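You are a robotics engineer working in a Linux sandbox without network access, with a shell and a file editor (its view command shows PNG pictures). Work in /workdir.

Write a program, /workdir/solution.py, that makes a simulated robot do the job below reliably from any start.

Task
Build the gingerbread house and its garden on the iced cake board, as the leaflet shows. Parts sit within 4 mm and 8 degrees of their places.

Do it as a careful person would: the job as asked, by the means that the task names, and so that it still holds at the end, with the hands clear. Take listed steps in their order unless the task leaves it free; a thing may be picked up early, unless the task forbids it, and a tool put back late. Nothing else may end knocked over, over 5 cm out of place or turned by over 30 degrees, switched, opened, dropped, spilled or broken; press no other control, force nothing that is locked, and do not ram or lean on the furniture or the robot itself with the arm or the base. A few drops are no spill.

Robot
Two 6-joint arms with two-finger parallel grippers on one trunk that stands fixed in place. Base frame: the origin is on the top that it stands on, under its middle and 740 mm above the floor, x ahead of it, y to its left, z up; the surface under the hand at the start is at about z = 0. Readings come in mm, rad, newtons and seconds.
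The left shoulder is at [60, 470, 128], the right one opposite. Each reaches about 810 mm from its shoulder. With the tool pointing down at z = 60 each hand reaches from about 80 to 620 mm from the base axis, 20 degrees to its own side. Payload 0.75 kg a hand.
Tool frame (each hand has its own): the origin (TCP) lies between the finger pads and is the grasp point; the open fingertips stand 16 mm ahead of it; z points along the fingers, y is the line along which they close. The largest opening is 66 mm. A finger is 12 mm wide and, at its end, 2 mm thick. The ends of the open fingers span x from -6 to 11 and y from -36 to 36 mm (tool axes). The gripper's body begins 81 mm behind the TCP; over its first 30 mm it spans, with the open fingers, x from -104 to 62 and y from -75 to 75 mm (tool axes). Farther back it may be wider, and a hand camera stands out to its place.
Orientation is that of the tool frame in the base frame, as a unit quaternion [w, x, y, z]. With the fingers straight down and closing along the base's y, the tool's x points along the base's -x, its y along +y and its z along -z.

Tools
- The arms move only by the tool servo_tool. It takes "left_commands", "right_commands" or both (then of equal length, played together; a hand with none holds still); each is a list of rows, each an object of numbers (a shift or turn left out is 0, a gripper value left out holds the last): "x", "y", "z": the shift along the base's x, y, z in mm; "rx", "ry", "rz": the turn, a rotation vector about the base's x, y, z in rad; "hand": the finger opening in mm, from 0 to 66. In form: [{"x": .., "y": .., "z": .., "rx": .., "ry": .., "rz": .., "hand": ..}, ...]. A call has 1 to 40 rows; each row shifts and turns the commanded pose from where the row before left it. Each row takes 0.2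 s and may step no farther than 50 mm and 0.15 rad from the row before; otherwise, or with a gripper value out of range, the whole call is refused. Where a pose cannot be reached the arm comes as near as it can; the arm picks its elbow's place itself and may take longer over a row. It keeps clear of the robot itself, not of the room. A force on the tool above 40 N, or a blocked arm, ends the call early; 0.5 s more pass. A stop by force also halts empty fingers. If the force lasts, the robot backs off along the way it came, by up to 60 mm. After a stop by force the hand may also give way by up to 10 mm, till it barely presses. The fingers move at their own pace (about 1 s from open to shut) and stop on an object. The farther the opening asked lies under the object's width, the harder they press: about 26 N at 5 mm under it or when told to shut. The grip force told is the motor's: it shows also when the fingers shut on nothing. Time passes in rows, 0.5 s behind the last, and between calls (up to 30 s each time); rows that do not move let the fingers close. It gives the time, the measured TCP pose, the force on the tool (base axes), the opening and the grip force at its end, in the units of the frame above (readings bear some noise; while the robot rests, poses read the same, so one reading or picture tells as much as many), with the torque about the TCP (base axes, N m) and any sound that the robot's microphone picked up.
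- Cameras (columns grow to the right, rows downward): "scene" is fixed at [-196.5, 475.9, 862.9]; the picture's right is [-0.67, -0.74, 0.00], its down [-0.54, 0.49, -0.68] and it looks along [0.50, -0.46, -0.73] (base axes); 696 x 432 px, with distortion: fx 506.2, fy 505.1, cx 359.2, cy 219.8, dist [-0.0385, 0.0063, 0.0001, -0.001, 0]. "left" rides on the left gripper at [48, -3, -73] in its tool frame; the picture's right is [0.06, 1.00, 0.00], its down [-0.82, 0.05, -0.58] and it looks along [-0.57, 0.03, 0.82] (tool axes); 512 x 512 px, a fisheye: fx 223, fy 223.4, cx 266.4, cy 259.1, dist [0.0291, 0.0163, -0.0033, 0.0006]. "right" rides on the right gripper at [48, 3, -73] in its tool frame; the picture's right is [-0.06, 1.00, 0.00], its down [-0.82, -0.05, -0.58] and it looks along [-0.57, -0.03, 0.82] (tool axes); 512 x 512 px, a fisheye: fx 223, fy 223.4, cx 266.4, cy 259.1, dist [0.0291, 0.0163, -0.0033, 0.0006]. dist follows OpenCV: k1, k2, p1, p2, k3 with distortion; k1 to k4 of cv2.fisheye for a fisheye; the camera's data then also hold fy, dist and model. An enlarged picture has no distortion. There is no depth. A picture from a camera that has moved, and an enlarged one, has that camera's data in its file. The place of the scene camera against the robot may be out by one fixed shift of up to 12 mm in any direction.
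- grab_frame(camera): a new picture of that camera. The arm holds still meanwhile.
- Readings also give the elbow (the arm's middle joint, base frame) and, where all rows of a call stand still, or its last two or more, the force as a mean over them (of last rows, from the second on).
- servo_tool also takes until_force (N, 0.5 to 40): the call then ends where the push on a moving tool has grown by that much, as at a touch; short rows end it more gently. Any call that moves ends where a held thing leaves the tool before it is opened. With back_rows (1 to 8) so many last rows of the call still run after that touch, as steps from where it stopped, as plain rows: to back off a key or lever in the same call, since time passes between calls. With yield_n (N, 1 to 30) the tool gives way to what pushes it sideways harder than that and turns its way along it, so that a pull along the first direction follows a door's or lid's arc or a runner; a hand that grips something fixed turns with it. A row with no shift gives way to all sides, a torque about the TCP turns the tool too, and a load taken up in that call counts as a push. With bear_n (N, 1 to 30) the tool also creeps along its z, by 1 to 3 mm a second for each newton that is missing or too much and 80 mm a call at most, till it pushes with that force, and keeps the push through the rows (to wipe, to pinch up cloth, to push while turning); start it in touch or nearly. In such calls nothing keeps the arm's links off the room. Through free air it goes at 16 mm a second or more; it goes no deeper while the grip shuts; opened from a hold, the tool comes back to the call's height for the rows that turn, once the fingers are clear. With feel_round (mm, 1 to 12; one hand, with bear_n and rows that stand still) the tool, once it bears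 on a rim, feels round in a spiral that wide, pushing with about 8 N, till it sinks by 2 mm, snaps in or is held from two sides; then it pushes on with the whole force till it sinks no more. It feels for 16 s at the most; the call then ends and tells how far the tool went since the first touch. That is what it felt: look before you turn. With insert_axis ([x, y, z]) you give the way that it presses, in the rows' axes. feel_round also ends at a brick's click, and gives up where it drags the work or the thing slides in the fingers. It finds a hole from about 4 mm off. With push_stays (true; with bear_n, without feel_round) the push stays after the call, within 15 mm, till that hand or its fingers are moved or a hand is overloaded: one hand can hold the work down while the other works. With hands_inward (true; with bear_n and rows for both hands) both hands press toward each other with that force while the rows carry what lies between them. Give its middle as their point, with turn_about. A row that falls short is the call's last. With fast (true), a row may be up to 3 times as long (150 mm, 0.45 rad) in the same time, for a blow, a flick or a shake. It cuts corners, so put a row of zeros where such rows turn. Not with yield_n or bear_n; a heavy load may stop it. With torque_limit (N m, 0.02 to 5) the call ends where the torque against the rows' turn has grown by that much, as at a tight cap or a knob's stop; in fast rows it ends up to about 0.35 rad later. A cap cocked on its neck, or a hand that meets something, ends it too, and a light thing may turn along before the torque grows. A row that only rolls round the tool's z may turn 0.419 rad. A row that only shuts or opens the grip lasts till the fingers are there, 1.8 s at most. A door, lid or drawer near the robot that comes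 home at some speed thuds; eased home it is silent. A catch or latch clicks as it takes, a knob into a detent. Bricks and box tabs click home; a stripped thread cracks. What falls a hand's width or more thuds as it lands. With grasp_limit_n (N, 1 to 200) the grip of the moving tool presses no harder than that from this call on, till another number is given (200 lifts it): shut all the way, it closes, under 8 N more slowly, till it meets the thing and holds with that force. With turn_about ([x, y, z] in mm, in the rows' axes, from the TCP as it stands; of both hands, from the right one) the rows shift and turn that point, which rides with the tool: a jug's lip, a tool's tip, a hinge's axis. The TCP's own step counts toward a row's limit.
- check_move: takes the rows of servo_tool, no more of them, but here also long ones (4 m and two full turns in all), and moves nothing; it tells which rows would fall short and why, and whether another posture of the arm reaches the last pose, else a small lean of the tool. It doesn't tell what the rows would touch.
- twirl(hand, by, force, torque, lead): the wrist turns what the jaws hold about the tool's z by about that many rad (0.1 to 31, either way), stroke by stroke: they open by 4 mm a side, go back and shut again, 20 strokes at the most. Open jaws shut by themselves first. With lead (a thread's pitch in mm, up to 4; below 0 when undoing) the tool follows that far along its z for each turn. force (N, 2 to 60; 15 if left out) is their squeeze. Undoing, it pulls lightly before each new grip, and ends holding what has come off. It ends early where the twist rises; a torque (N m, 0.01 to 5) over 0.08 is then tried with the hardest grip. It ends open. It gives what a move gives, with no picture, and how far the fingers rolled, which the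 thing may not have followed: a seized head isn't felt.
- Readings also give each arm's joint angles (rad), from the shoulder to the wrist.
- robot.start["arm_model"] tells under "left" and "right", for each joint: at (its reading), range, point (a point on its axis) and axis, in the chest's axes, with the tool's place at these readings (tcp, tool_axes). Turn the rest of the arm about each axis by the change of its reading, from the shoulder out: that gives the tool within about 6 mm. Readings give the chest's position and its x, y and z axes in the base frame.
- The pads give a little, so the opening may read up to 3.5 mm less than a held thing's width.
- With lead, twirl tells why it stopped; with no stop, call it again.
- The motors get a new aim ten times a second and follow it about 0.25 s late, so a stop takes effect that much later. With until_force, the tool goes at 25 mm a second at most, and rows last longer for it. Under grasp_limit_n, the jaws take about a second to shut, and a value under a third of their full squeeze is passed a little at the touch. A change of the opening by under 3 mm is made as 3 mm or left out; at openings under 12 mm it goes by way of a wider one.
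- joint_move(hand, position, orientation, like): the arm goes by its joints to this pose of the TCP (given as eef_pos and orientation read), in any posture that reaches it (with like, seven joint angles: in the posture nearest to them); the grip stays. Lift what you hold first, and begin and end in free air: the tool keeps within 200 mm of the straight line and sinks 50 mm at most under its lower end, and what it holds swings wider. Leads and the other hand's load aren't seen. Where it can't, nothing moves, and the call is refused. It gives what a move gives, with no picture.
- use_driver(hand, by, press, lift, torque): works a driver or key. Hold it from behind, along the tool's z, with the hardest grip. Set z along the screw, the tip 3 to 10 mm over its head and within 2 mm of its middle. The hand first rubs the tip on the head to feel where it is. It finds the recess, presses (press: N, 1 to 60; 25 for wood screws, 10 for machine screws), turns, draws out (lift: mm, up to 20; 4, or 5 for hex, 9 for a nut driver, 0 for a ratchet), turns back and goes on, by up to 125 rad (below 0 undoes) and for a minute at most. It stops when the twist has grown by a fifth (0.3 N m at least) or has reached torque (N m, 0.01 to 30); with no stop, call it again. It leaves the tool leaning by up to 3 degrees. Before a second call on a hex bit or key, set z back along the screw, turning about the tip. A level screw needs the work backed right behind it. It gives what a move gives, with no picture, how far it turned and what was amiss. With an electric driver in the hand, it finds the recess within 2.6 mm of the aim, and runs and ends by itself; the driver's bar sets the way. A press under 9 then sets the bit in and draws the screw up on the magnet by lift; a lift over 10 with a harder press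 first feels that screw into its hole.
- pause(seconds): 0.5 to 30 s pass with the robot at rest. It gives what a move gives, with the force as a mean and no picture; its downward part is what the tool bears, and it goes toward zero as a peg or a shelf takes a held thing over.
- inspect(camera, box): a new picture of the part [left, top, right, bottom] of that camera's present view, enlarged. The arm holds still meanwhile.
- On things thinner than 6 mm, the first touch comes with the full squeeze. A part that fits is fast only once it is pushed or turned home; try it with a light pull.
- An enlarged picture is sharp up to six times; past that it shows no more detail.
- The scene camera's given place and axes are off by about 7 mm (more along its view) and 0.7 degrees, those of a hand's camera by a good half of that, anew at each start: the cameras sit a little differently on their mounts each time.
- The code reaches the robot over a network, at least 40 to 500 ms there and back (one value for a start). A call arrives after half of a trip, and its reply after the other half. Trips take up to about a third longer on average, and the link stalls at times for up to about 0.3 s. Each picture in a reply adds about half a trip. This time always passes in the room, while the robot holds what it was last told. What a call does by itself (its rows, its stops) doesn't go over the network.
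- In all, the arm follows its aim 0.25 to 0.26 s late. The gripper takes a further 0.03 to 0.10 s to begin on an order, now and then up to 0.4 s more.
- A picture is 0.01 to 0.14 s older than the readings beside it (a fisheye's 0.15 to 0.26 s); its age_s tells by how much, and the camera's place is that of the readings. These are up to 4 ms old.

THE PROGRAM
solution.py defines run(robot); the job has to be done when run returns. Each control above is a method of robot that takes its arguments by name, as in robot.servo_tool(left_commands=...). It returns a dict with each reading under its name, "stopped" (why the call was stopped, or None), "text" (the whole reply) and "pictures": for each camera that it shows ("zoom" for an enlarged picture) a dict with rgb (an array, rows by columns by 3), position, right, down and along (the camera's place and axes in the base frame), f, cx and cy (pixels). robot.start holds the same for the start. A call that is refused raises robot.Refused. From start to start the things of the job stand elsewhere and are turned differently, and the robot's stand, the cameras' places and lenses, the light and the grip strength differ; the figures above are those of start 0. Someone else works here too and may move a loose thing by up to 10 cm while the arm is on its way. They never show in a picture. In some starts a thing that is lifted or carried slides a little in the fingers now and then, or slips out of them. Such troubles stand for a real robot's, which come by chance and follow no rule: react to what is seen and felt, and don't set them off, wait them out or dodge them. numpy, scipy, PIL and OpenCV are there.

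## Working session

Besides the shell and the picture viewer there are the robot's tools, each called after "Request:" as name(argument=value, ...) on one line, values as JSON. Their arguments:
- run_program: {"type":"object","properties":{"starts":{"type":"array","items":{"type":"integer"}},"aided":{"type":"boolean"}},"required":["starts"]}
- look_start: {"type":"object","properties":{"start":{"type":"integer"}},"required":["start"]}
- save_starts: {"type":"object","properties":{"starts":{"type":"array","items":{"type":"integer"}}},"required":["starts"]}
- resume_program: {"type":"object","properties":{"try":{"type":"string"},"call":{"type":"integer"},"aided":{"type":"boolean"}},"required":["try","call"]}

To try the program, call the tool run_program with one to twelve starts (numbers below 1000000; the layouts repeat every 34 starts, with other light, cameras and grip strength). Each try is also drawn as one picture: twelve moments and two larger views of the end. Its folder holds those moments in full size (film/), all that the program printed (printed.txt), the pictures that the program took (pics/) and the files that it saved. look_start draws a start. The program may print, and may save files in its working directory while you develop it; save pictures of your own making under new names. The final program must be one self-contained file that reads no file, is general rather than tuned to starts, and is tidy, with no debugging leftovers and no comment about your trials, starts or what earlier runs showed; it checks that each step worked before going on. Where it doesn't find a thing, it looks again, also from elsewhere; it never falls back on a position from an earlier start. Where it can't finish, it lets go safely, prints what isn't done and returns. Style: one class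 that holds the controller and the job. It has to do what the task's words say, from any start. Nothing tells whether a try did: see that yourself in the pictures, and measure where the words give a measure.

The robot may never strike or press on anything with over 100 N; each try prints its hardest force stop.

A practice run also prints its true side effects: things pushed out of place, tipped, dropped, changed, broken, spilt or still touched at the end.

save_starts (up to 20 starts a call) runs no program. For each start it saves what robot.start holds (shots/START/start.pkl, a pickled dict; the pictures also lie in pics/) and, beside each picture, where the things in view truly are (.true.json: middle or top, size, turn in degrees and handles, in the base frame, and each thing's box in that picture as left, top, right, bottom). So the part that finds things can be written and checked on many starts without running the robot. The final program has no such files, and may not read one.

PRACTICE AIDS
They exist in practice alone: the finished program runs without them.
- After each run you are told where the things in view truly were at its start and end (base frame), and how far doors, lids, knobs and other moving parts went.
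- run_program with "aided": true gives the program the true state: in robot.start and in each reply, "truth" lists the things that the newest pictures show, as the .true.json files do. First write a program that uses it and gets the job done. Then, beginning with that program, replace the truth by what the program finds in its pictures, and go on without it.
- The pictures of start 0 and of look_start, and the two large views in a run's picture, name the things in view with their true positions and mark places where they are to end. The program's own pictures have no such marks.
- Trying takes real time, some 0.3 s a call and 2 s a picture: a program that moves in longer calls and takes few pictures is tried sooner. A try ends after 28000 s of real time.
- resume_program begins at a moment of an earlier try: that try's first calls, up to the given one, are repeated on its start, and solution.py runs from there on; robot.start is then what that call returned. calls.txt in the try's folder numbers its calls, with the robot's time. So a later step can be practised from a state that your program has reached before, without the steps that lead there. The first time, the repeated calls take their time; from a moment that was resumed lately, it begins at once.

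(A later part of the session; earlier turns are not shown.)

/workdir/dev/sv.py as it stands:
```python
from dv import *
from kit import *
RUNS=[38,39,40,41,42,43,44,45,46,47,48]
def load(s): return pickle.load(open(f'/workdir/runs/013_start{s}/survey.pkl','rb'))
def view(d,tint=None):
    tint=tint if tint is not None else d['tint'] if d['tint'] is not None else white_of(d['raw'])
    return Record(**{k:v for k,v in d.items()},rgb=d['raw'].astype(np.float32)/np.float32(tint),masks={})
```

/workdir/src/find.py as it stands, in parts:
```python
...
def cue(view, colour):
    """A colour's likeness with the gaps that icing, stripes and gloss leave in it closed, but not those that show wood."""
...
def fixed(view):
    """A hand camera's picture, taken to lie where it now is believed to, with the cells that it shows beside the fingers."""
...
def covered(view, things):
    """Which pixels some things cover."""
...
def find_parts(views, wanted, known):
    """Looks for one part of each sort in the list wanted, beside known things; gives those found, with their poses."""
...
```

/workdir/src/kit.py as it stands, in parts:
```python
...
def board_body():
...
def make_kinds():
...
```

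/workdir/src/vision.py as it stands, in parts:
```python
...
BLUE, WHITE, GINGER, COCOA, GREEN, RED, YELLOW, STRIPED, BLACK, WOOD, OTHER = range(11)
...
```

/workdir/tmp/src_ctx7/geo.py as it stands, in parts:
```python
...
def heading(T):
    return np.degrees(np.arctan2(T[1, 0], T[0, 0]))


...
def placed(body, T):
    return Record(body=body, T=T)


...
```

View /workdir/tmp/m.png

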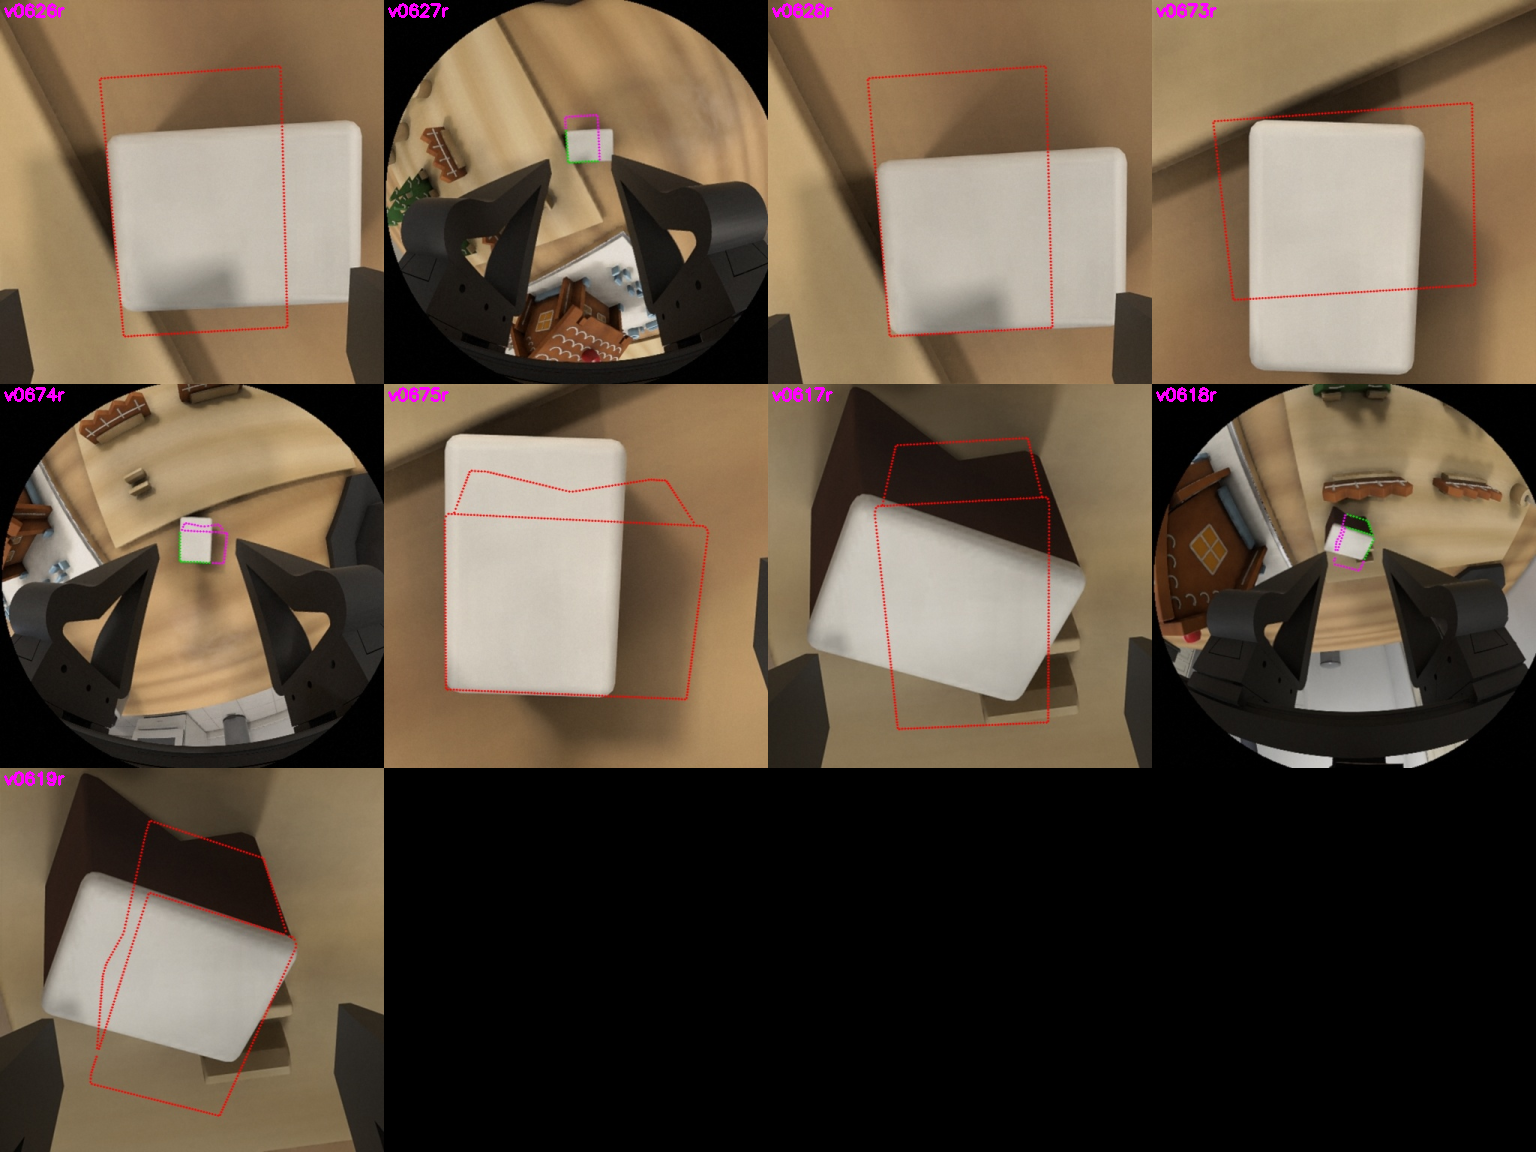

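```bash
cd /workdir && cat dev/resurvey.py; ls runs/018_*/survey*.pkl runs/017_*/survey*.pkl | tr '\n' ' '; for s in 68 69 72 75 79 80 81 87; do echo "== $s"; grep -E "see [lr] " runs/018_start$s/log.txt | awk '{name=$5; if (!(name in seen) || 0) {seen[name]=1; if (name!="board" && name!="finger") print}}' | cut -c1-150; done | head -90
```

```text
"""resurvey.py run n [picture] : runs find_parts again on a dumped survey"""
from sv import *
from find import *
K=make_kinds(); nm={id(v):k for k,v in K.items()}
run,n=sys.argv[1],int(sys.argv[2]); D=pickle.load(open(f'/workdir/runs/{run}/survey{n}.pkl','rb'))
V=[fixed(view(d)) for d in D['views']]
known=[placed(board_body() if k=='board' else K[k].body,T) for k,T,f in D['things'] if f]
t=time.time(); F=find_parts(V,[K[k] for k,T,f in D['things'] if not f],known); print(len(F),'%.0fs'%(time.time()-t))
for c,mass,at,f in TRACE: print('  %s %.1f'%('+' if any(f is g for g in F) else '-',mass),at,'%-15s %.2f %5d'%(nm[id(f.sort)],f.score,f.gain),f.T[:3,3].round(),'yaw %.0f up%.2f'%(heading(f.T),f.T[2,2]))
if len(sys.argv)>3:
    ims=[]
    for v in V:
        im=np.ascontiguousarray(v.raw[:,:,::-1]); c=covered(v,known+[b for g in F for b in bodies_of(g)[:1]])
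        cv2.drawContours(im,cv2.findContours(c,cv2.RETR_LIST,cv2.CHAIN_APPROX_NONE)[0],-1,(255,0,255),1); ims.append(im[:380])
    k=[int(x) for x in sys.argv[3].split(',')]; cv2.imwrite('/workdir/tmp/m.png',np.vstack([np.hstack([ims[j] for j in k[i:i+3]]) for i in range(0,len(k),3)]))
runs/017_start44/survey190.pkl runs/017_start44/survey302.pkl runs/017_start44/survey76.pkl runs/017_start45/survey292.pkl runs/017_start45/survey74.pkl runs/017_start46/survey241.pkl runs/017_start46/survey74.pkl runs/017_start47/survey75.pkl runs/017_start48/survey75.pkl runs/017_start49/survey74.pkl runs/017_start50/survey80.pkl runs/017_start51/survey80.pkl runs/018_start68/survey665.pkl runs/018_start68/survey82.pkl runs/018_start69/survey1240.pkl runs/018_start69/survey1266.pkl runs/018_start69/survey1294.pkl runs/018_start69/survey1326.pkl runs/018_start69/survey73.pkl runs/018_start69/survey894.pkl runs/018_start69/survey920.pkl runs/018_start69/survey948.pkl runs/018_start69/survey980.pkl runs/018_start72/survey74.pkl runs/018_start75/survey77.pkl runs/018_start79/survey567.pkl runs/018_start79/survey593.pkl runs/018_start79/survey74.pkl runs/018_start80/survey74.pkl runs/018_start81/survey670.pkl runs/018_start81/survey78.pkl runs/018_start87/survey75.pkl == 68
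[85 266s]   see l window gable q0.91 ['156/166 0.27'] moved [-1.8 -0.3 -0.1] [ 0.1  1.7 -0.7] err [-0.2  0.7  0.7] 0.4
[157 370s]   see l doorway gable q0.89 ['198/201 0.15'] moved [-1.2 -1.4  2.1] [0.6 1.7 0.6] err [ 0.4 -0.8  1. ] 0.4
[213 460s]   see l wall q0.81 ['178/183 0.12'] moved [-1.5  0.5  1.9] [-0.3  1.2 -0.1] err [ 0.3 -2.8  2.1] -0.0
[397 773s]   see r door q0.91 ['137/138 0.34'] moved [ 0.4 -0.2  2.1] [ -1.8   0.1 -14.2] err [-1.1 -0.4  0.2] -1.1
[485 981s]   see l roof q0.79 ['219/230 0.09'] moved [ 0.5 -0.3  0.6] [0.8 2.1 1.1] err [0.6 0.7 0.6] -0.1
[617 1209s]   see r chimney q0.17 [] moved [0. 0. 0.] [0. 0. 0.] 
[714 1420s]   see r split-top tree q0.93 ['232/237 0.94'] moved [ 0.1 -0.3  0.4] [-0.8  0.2 -0.6] err [-0.9 -0.3  1. ] -0.1
[825 1616s]   see r pointed tree q0.95 ['190/246 0.37'] moved [-0.9 -0.3  3.5] [0.1 0.5 0.2] err [-0.2 -0.2  4.4] 0.2
[1050 1991s]   see r fence q0.94 ['197/211 0.42'] moved [-0.2  0.4  3.8] [ 0.4 -0.1 -0.4] err [0.5 0.  5. ] 0.1
[1204 2211s]   see r lollipop q0.98 ['143/143 0.13'] moved [-1.2 -0.4 -1.8] [ 0.1  1.  -7.2] 
[1261 2301s]   see r cane q0.83 ['154/183 0.24'] moved [-1.1  1.1 -1.1] [ 1.5  1.4 -4.3] err [-3.2 -0.6  0.3] 0.2
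== 69
[76 226s]   see l window gable q0.89 ['197/199 0.16'] moved [-1.1 -0.4  1.3] [-0.7  1.6  0.2] err [-1.6  0.8 -0.2] -0.3
[186 366s]   see l doorway gable q0.84 ['182/186 0.27'] moved [ 0.1 -0.5  1.4] [-0.8  0.2 -0.4] err [-1.1  1.3 -0.1] -0.1
[392 713s]   see l wall q0.81 ['166/173 0.13'] moved [0.1 2.1 1.5] [-0.3  0.6 -0.1] err [-1.7  2.1  1.2] -0.3
[549 984s]   see r door q0.98 ['141/144 0.77'] moved [-1.3 -1.3  2.9] [-1.1  0.1 -1.4] err [0.5 0.4 2.5] -0.1
[628 1118s]   see l roof q0.78 ['249/256 0.18'] moved [ 0.2 -1.7  0.4] [-3.2  1.7  1.4] err [-0.5  1.6 -0.4] 0.2
== 72
[77 256s]   see l window gable q0.94 ['186/186 0.21'] moved [-0.4  1.3  2.1] [-0.2  0.4 -0.2] err [-2.1 -2.9  0.5] 0.3
[139 349s]   see l doorway gable q0.87 ['171/171 0.17'] moved [-0.7  0.4  0.5] [-0.6  0.4 -0. ] err [-1.3 -3.6  1.1] 0.3
[198 466s]   see l wall q0.80 ['166/180 0.12'] moved [-2.   3.6  1.3] [0.5 0.4 0.2] err [-3.4 -2.8  1.6] 0.4
[378 793s]   see r door q0.97 ['131/149 0.64'] moved [ 0.2 -0.7  5.6] [ -0.3   0.8 -14.8] err [-0.4 -1.7  3.3] -0.4
[440 920s]   see r roof q0.82 ['233/243 0.11'] moved [-0.1 -0.2  0.9] [ 1.9  0.9 -0.1] err [-0.2  2.  -2.6] -0.3
[558 1200s]   see r chimney q0.94 ['272/290 0.13'] moved [-0.6  0.   0.7] [-1.6  1.  -3.3] 
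[667 1415s]   see r split-top tree q0.95 ['242/246 0.91'] moved [-2.  -1.2  1.6] [-0.7  1.2  1.1] err [ 0.5 -1.   0.8] -0.7
[814 1744s]   see r pointed tree q0.97 ['191/217 0.33'] moved [-1.4 -0.8  4.3] [ 0.9  0.4 -0.6] err [ 2.6 -1.3  4.7] -0.4
[1187 2509s]   see r fence q0.91 ['151/152 0.19'] moved [-0.7 -0.6 -0.6] [-1.3 -0.6 -0.3] err [ 0.5 -0.1 -0. ] -0.1
[1311 2712s]   see r lollipop q0.68 ['110/164 0.68'] moved [-5.7  1.4 -2.7] [-0.8  3.6 -4.7] 
[1359 2821s]   see r cane q0.66 ['236/336 0.16'] moved [-5.2 -0.3 -0.6] [ 1.   1.8 -7.5] err [ 0.7 -0.7  0.3] -0.5
== 75
[80 240s]   see l window gable q0.86 ['157/173 0.13'] moved [-0.8  0.8  1.3] [ 0.3  0.5 -0.3] err [-2.1  2.1  0.8] -0.2
[135 313s]   see l doorway gable q0.74 ['150/171 0.13'] moved [-0.  -0.8  1.9] [-0.1  1.1 -0.1] err [-3.1  2.1  0.6] -0.2
[196 394s]   see l wall q0.79 ['129/137 0.10'] moved [-0.3  0.1  2.2] [-0.  -0.3 -0.6] err [-1.5  0.7  0.3] 0.0
[361 634s]   see l door q0.87 ['139/165 0.19'] moved [0.6 2.1 2.2] [ -1.1   0.7 -13. ] err [ 1.3 -0.2 -0.2] 4.1
[414 733s]   see l roof q0.76 ['232/238 0.08'] moved [0.4 1.5 1.1] [ 0.2 -0.6  0.4] err [-1.2  0.1  0.3] -0.3
[570 1041s]   see r chimney q0.45 ['365/383 0.16'] moved [ 2.3 -3.8  1.6] [-10.7   2.6  22.1] 
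[619 1130s]   see r split-top tree q0.94 ['198/205 0.34'] moved [ 1.6 -0.2  0.6] [0.3 0.  0.1] err [-0.1  1.2  0.1] 0.3
[728 1388s]   see r pointed tree q0.94 ['148/192 0.30'] moved [ 0.8 -0.2  2.1] [ 1.2 -0.2  1.9] err [0.3 0.2 1.4] -0.2
[861 1592s]   see r fence q0.85 ['144/145 0.39'] moved [2.  1.2 0.6] [-0.6 -0.9  0.7] err [ 0.9 -0.4  0.4] -0.3
[1011 1844s]   see r lollipop q0.88 ['135/153 0.38'] moved [-1.5 -0.8 -1.7] [ 0.3  1.7 -4.4] 
[1076 1937s]   see r cane q0.78 ['248/330 0.29'] moved [-2.6  0.6 -1.2] [ 1.3  2.8 -6.6] err [2.4 0.4 1.1] -0.4
== 79
[77 249s]   see l window gable q0.92 ['189/189 0.32'] moved [-0.1 -0.7  1. ] [-0.9  0.9  0.1] err [-0.5 -0.4  1.5] 0.1
[128 317s]   see l doorway gable q0.89 ['179/180 0.31'] moved [-0.3 -1.5  4.8] [-2.6 -0.1  0.8] err [ 0.  -0.5  3.1] 0.1
[183 415s]   see l wall q0.82 ['126/127 0.13'] moved [-0.5  0.8  2.7] [ 1.8 -0.2 -0. ] err [-0.1 -0.9  2.4] 0.2
[322 629s]   see r door q0.99 ['106/106 0.23'] moved [0.1 0.3 4. ] [ 0.3  0.6 -2. ] err [-0.3 -0.8  2. ] 0.1
[378 767s]   see l roof q0.77 ['243/252 0.07'] moved [-0.3  0.6  0.6] [ 0.7 -1.3 -0.6] err [ 0.4 -0.   0.4] 0.2
[596 1303s]   see r chimney q0.96 ['249/265 0.17'] moved [ 0.3 -0.2  0.7] [-1.  -1.6  6.8] 
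[647 1398s]   see r split-top tree q0.98 ['157/194 0.20'] moved [-0.4 -0.9  0.3] [ 0.5  0.3 -0.8] err [ 1.  -2.2  0.9] 0.3
[795 1634s]   see r pointed tree q0.96 ['150/186 0.25'] moved [ 0.9 -1.7  0.3] [ 0.5  0.5 -0.7] err [ 0.6 -2.3  1.8] 0.3
[1052 2068s]   see r fence q0.93 ['150/150 0.19'] moved [-0.3 -0.  -0.7] [ 0.9  0.3 -0.1] err [ 0.  -1.6  0.8] 0.2
[1177 2280s]   see r lollipop q0.78 ['125/157 0.65'] moved [ 0.3 -0.1 -2.4] [ 0.1  0.3 -0.6] 
[1238 2397s]   see r cane q0.73 ['222/331 0.08'] moved [ 0.7  0.7 -0.5] [ 1.   0.3 -3.8] err [1.5 0.4 1.2] 0.1
== 80
[77 257s]   see l window gable q0.96 ['136/144 0.19'] moved [-0.   0.4  5.7] [ 2.2  0.1 -0. ] err [-0.6 -3.3  4.2] 1.1
[144 368s]   see l doorway gable q0.92 ['181/181 0.14'] moved [-1.9 -0.1  2.2] [0.  0.5 0.1] err [-2.  -5.1  1.2] 0.7
[193 462s]   see l wall q0.84 ['147/155 0.32'] moved [-2.7 -0.4  1.6] [-0.3  0.2 -0.4] err [-0.5 -6.2  0.1] 0.8
[426 901s]   see r door q0.93 ['111/112 0.16'] moved [ 0.9 -0.8  0.6] [-1.2  0.6 -5.1] err [-0.7  2.1 -1. ] 0.4
[483 1011s]   see r roof q0.70 ['250/258 0.12'] moved [ 4.5 -2.4  2.2] [ 0.2 -2.   0.2] err [ 1.3  0.2 -2.7] 0.5
[620 1313s]   see r chimney q0.95 ['261/321 0.23'] moved [ 0.5 -1.   1.2] [-1.3  0.2  1.9] 
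[680 1426s]   see r split-top tree q0.94 ['198/219 0.30'] moved [-0.9  0.   3. ] [-0.  -0.2  1.3] err [-1.9  1.7  1.3] 0.6
[791 1647s]   see r pointed tree q0.91 ['175/196 0.22'] moved [-3.4 -0.3  2. ] [-1.1  0.4  1.4] err [-1.6  1.3  1.5] 0.4
[1056 2141s]   see r fence q0.80 ['144/147 0.20'] moved [-2.5 -1.2  1.7] [-0.6  1.   0.3] err [0.2 2.  0.5] 0.6
[1165 2352s]   see r lollipop q0.99 ['152/152 0.30'] moved [-1.4 -0.3 -0.7] [ 0.2 -1.4 -6.7] err [-1.7  3.   0.8] 1.7
[1221 2471s]   see r cane q0.79 ['184/237 0.30'] moved [-2.3  1.7  1.8] [ 0.6  0.9 -6.2] err [-1.5  2.1  1.3] 0.1
== 81
[81 253s]   see l window gable q0.89 ['177/192 0.35'] moved [ 0.1 -0.2  1.1] [ 0.6  0.6 -0.4] err [-2.7  3.8 -1.1] -0.9
[161 366s]   see l doorway gable q0.73 ['189/194 0.22'] moved [ 0.1 -0.8  2.3] [-0.2  0.4  0.3] err [-2.2  2.3 -0.7] -0.2
[213 448s]   see l wall q0.74 ['163/165 0.21'] moved [ 0.3 -2.2  3.4] [-1.7  0.1 -0.2] err [-1.4  1.6  0.5] -0.1
[409 749s]   see r door q0.97 ['150/152 0.36'] moved [-0.3 -1.3  4.9] [ 0.3  0.7 -5.6] err [1.7 0.2 4.4] -0.4
[473 860s]   see l roof q0.75 ['273/292 0.08'] moved [0.9 0.4 1.8] [ 1.4 -1.3 -0.5] err [-3.   1.1 -0.6] -0.3
[626 1145s]   see r chimney q0.39 [] moved [0. 0. 0.] [0. 0. 0.] 
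== 87
[78 240s]   see l window gable q0.93 ['182/184 0.17'] moved [-1.1  1.3  2.7] [0.6 0.1 0.1] err [-1.3 -1.4  0.8] 0.5
[129 305s]   see l doorway gable q0.94 ['195/195 0.28'] moved [-1.2 -0.6  2.6] [-0.6  1.3  0.6] err [-1.1  0.6  1.1] 0.5
[190 403s]   see l wall q0.87 ['182/185 0.13'] moved [-1.   1.8  2.2] [1.3 1.3 0.3] err [-2.   1.   1.1] 0.3
[370 700s]   see r door q0.99 ['101/102 0.12'] moved [-1.2 -0.1  1.7] [0.3 0.9 0.8] err [0.2 1.7 1.9] 0.5
[420 784s]   see r roof q0.81 ['208/220 0.12'] moved [-1.4 -0.1  1.8] [2.4 1.  0.2] err [ 1.5 -3.1  0.2] 0.8
[571 1068s]   see r chimney q0.95 ['260/276 0.34'] moved [ 0.2 -1.9  0.6] [-0.5 -0.2  1.2] 
[623 1170s]   see r split-top tree q0.93 ['197/207 0.35'] moved [ 0.1 -0.2  0.1] [0.3 0.  0.2] err [0.8 2.5 0.2] 0.5
[761 1416s]   see r pointed tree q0.91 ['150/181 0.31'] moved [-0.3  1.2  0.5] [0.4 0.8 0.7] err [-0.4  2.4  1.3] 0.7
[967 1737s]   see r fence q0.93 ['142/144 0.18'] moved [-0.3 -0.3  0.7] [0.3 0.8 0.8] err [0.7 1.5 0.7] 0.3
[1084 1896s]   see r lollipop q0.97 ['151/151 0.13'] moved [ 1.3 -1.2 -0.9] [ 0.5 -0.1  1.9] 
[1150 1994s]   see r cane q0.80 ['163/204 0.28'] moved [0.8 1.4 0.4] [1.8 0.6 0.4] err [0.1 3.8 0.7] 0.5
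```

```bash
cd /workdir/dev && cat sv.py && cat > chim.py <<'E'
from sv import *
from find import *
import find
K=make_kinds(); nm={id(v):k for k,v in K.items()}
_f=find.fit_guess
def f(views,guess,known):
    g=_f(views,guess,known); print('    %-8s score %.2f'%(nm[id(g.sort)],guess.score),guess.T[:3,3].round(),'yaw %.0f up %.2f ->'%(heading(guess.T),guess.T[2,2]),g.T[:3,3].round(),'yaw %.0f up %.2f gain %d'%(heading(g.T),g.T[2,2],g.gain)); return g
find.fit_guess=f
for a in sys.argv[1:]:
    D=pickle.load(open(f'/workdir/runs/{a}.pkl','rb')); print(a)
    V=[fixed(view(d)) for d in D['views']]
    known=[placed(board_body() if k=='board' else K[k].body,T) for k,T,f in D['things'] if f]+[placed(K[k].body,T) for k,T in D['found'] if k not in('chimney',)]
    F=find_parts(V,[K['chimney']],known); g=F[0]; print(' =>',g.T[:3,3].round(),'yaw %.0f up %.2f gain %d'%(heading(g.T),g.T[2,2],g.gain))
    ims=[]
    for v in V:
        c=covered(v,[placed(g.sort.body,g.T)])
        if (c*v.clear).sum()>20:
            im=np.ascontiguousarray(v.raw[:,:,::-1]); r,k=np.argwhere(c).mean(0).astype(int).clip(32,480); im=cv2.resize(im[r-32:r+32,k-32:k+32],None,fx=3,fy=3,interpolation=cv2.INTER_CUBIC)
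            m=cv2.resize(np.uint8(255*cue(v,COCOA))[r-32:r+32,k-32:k+32],None,fx=3,fy=3); w=cv2.resize(np.uint8(255*cue(v,WHITE))[r-32:r+32,k-32:k+32],None,fx=3,fy=3)
            cv2.drawContours(im,cv2.findContours(cv2.resize(c[r-32:r+32,k-32:k+32],None,fx=3,fy=3),cv2.RETR_LIST,cv2.CHAIN_APPROX_NONE)[0],-1,(255,0,255),1); ims.append(np.vstack([im,np.dstack([w,w,m])]))
    ims=(ims+[ims[0]*0]*7)[:7]; globals().setdefault('ALL',[]).append(np.hstack(ims))
cv2.imwrite('/workdir/tmp/m.png',np.vstack(ALL))
E
python3 chim.py 018_start79/survey74 018_start81/survey78 018_start68/survey82
```

```text
from dv import *
from kit import *
RUNS=[38,39,40,41,42,43,44,45,46,47,48]
def load(s): return pickle.load(open(f'/workdir/runs/013_start{s}/survey.pkl','rb'))
def view(d,tint=None):
    tint=tint if tint is not None else d['tint'] if d['tint'] is not None else white_of(d['raw'])
    return Record(**{k:v for k,v in d.items()},rgb=d['raw'].astype(np.float32)/np.float32(tint),masks={})
018_start79/survey74
    chimney  score 0.45 [ 114. -140.   11.] yaw 30 up 0.00 -> [ 120. -147.   12.] yaw 43 up -0.09 gain -84
    chimney  score 0.43 [ 147. -150.   11.] yaw -70 up 0.00 -> [ 138. -150.   11.] yaw -73 up -0.04 gain 206
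    chimney  score 0.42 [ 128. -161.   37.] yaw -160 up -1.00 -> [ 127. -160.   27.] yaw -153 up -0.99 gain 155
    chimney  score 0.42 [ 122. -138.   16.] yaw -75 up 0.00 -> [ 122. -139.    5.] yaw 137 up -0.13 gain 95
    chimney  score 0.42 [ 144. -173.   16.] yaw 140 up 0.00 -> [ 137. -167.   14.] yaw 159 up 0.12 gain 239
    chimney  score 0.42 [ 108. -165.   16.] yaw 20 up 0.00 -> [ 116. -163.    6.] yaw 155 up -0.10 gain 39
    chimney  score 0.41 [ 113. -175.   11.] yaw 135 up 0.00 -> [ 114. -161.    7.] yaw 129 up -0.04 gain 132
    chimney  score 0.41 [ 127. -158.   37.] yaw 120 up -1.00 -> [ 129. -153.   22.] yaw 116 up -0.99 gain 265
 => [ 129. -153.   22.] yaw 116 up -0.99 gain 265
018_start81/survey78
    chimney  score 0.45 [ 138. -226.   11.] yaw 70 up 0.00 -> [ 145. -229.   12.] yaw 72 up -0.09 gain -12
    chimney  score 0.42 [ 152. -209.   11.] yaw 5 up 0.00 -> [ 151. -216.    0.] yaw -2 up -0.04 gain 198
    chimney  score 0.42 [ 161. -236.   37.] yaw -120 up -1.00 -> [ 158. -237.   25.] yaw -123 up -1.00 gain 159
    chimney  score 0.42 [ 152. -251.   16.] yaw 65 up 0.00 -> [ 154. -246.    5.] yaw -180 up -0.04 gain 67
    chimney  score 0.42 [ 164. -236.    0.] yaw 70 up 1.00 -> [ 156. -233.   -0.] yaw 67 up 1.00 gain 1277
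    chimney  score 0.41 [ 180. -242.   11.] yaw -110 up 0.00 -> [ 169. -239.    8.] yaw -101 up 0.00 gain 315
    chimney  score 0.41 [ 160. -233.   37.] yaw 95 up -1.00 -> [ 162. -230.   27.] yaw 94 up -1.00 gain 48
    chimney  score 0.40 [ 140. -218.   16.] yaw -35 up 0.00 -> [ 128. -211.   24.] yaw -35 up 0.17 gain -36
 => [ 156. -233.   -0.] yaw 67 up 1.00 gain 1277
018_start68/survey82
    chimney  score 0.30 [ 251. -241.   37.] yaw -110 up -1.00 -> [ 250. -242.   23.] yaw -103 up -1.00 gain 189
    chimney  score 0.30 [ 267. -246.   11.] yaw -105 up 0.00 -> [ 265. -246.   10.] yaw -102 up 0.02 gain 68
    chimney  score 0.30 [ 229. -251.   11.] yaw 115 up 0.00 -> [ 229. -243.    9.] yaw 123 up -0.04 gain 0
    chimney  score 0.29 [ 247. -242.   37.] yaw 65 up -1.00 -> [ 250. -242.   23.] yaw 68 up -0.99 gain 198
    chimney  score 0.28 [ 238. -258.   16.] yaw 50 up 0.00 -> [ 239. -254.    3.] yaw 146 up 0.01 gain 206
    chimney  score 0.27 [ 251. -242.    0.] yaw 65 up 1.00 -> [ 250. -241.   10.] yaw 61 up 1.00 gain 1687
    chimney  score 0.27 [ 230. -234.   16.] yaw -5 up 0.00 -> [ 235. -243.    5.] yaw 148 up -0.09 gain 105
    chimney  score 0.27 [ 267. -226.   16.] yaw -145 up 0.00 -> [ 260. -230.    8.] yaw 128 up 0.01 gain 74
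 => [ 250. -241.   10.] yaw 61 up 1.00 gain 1687
```

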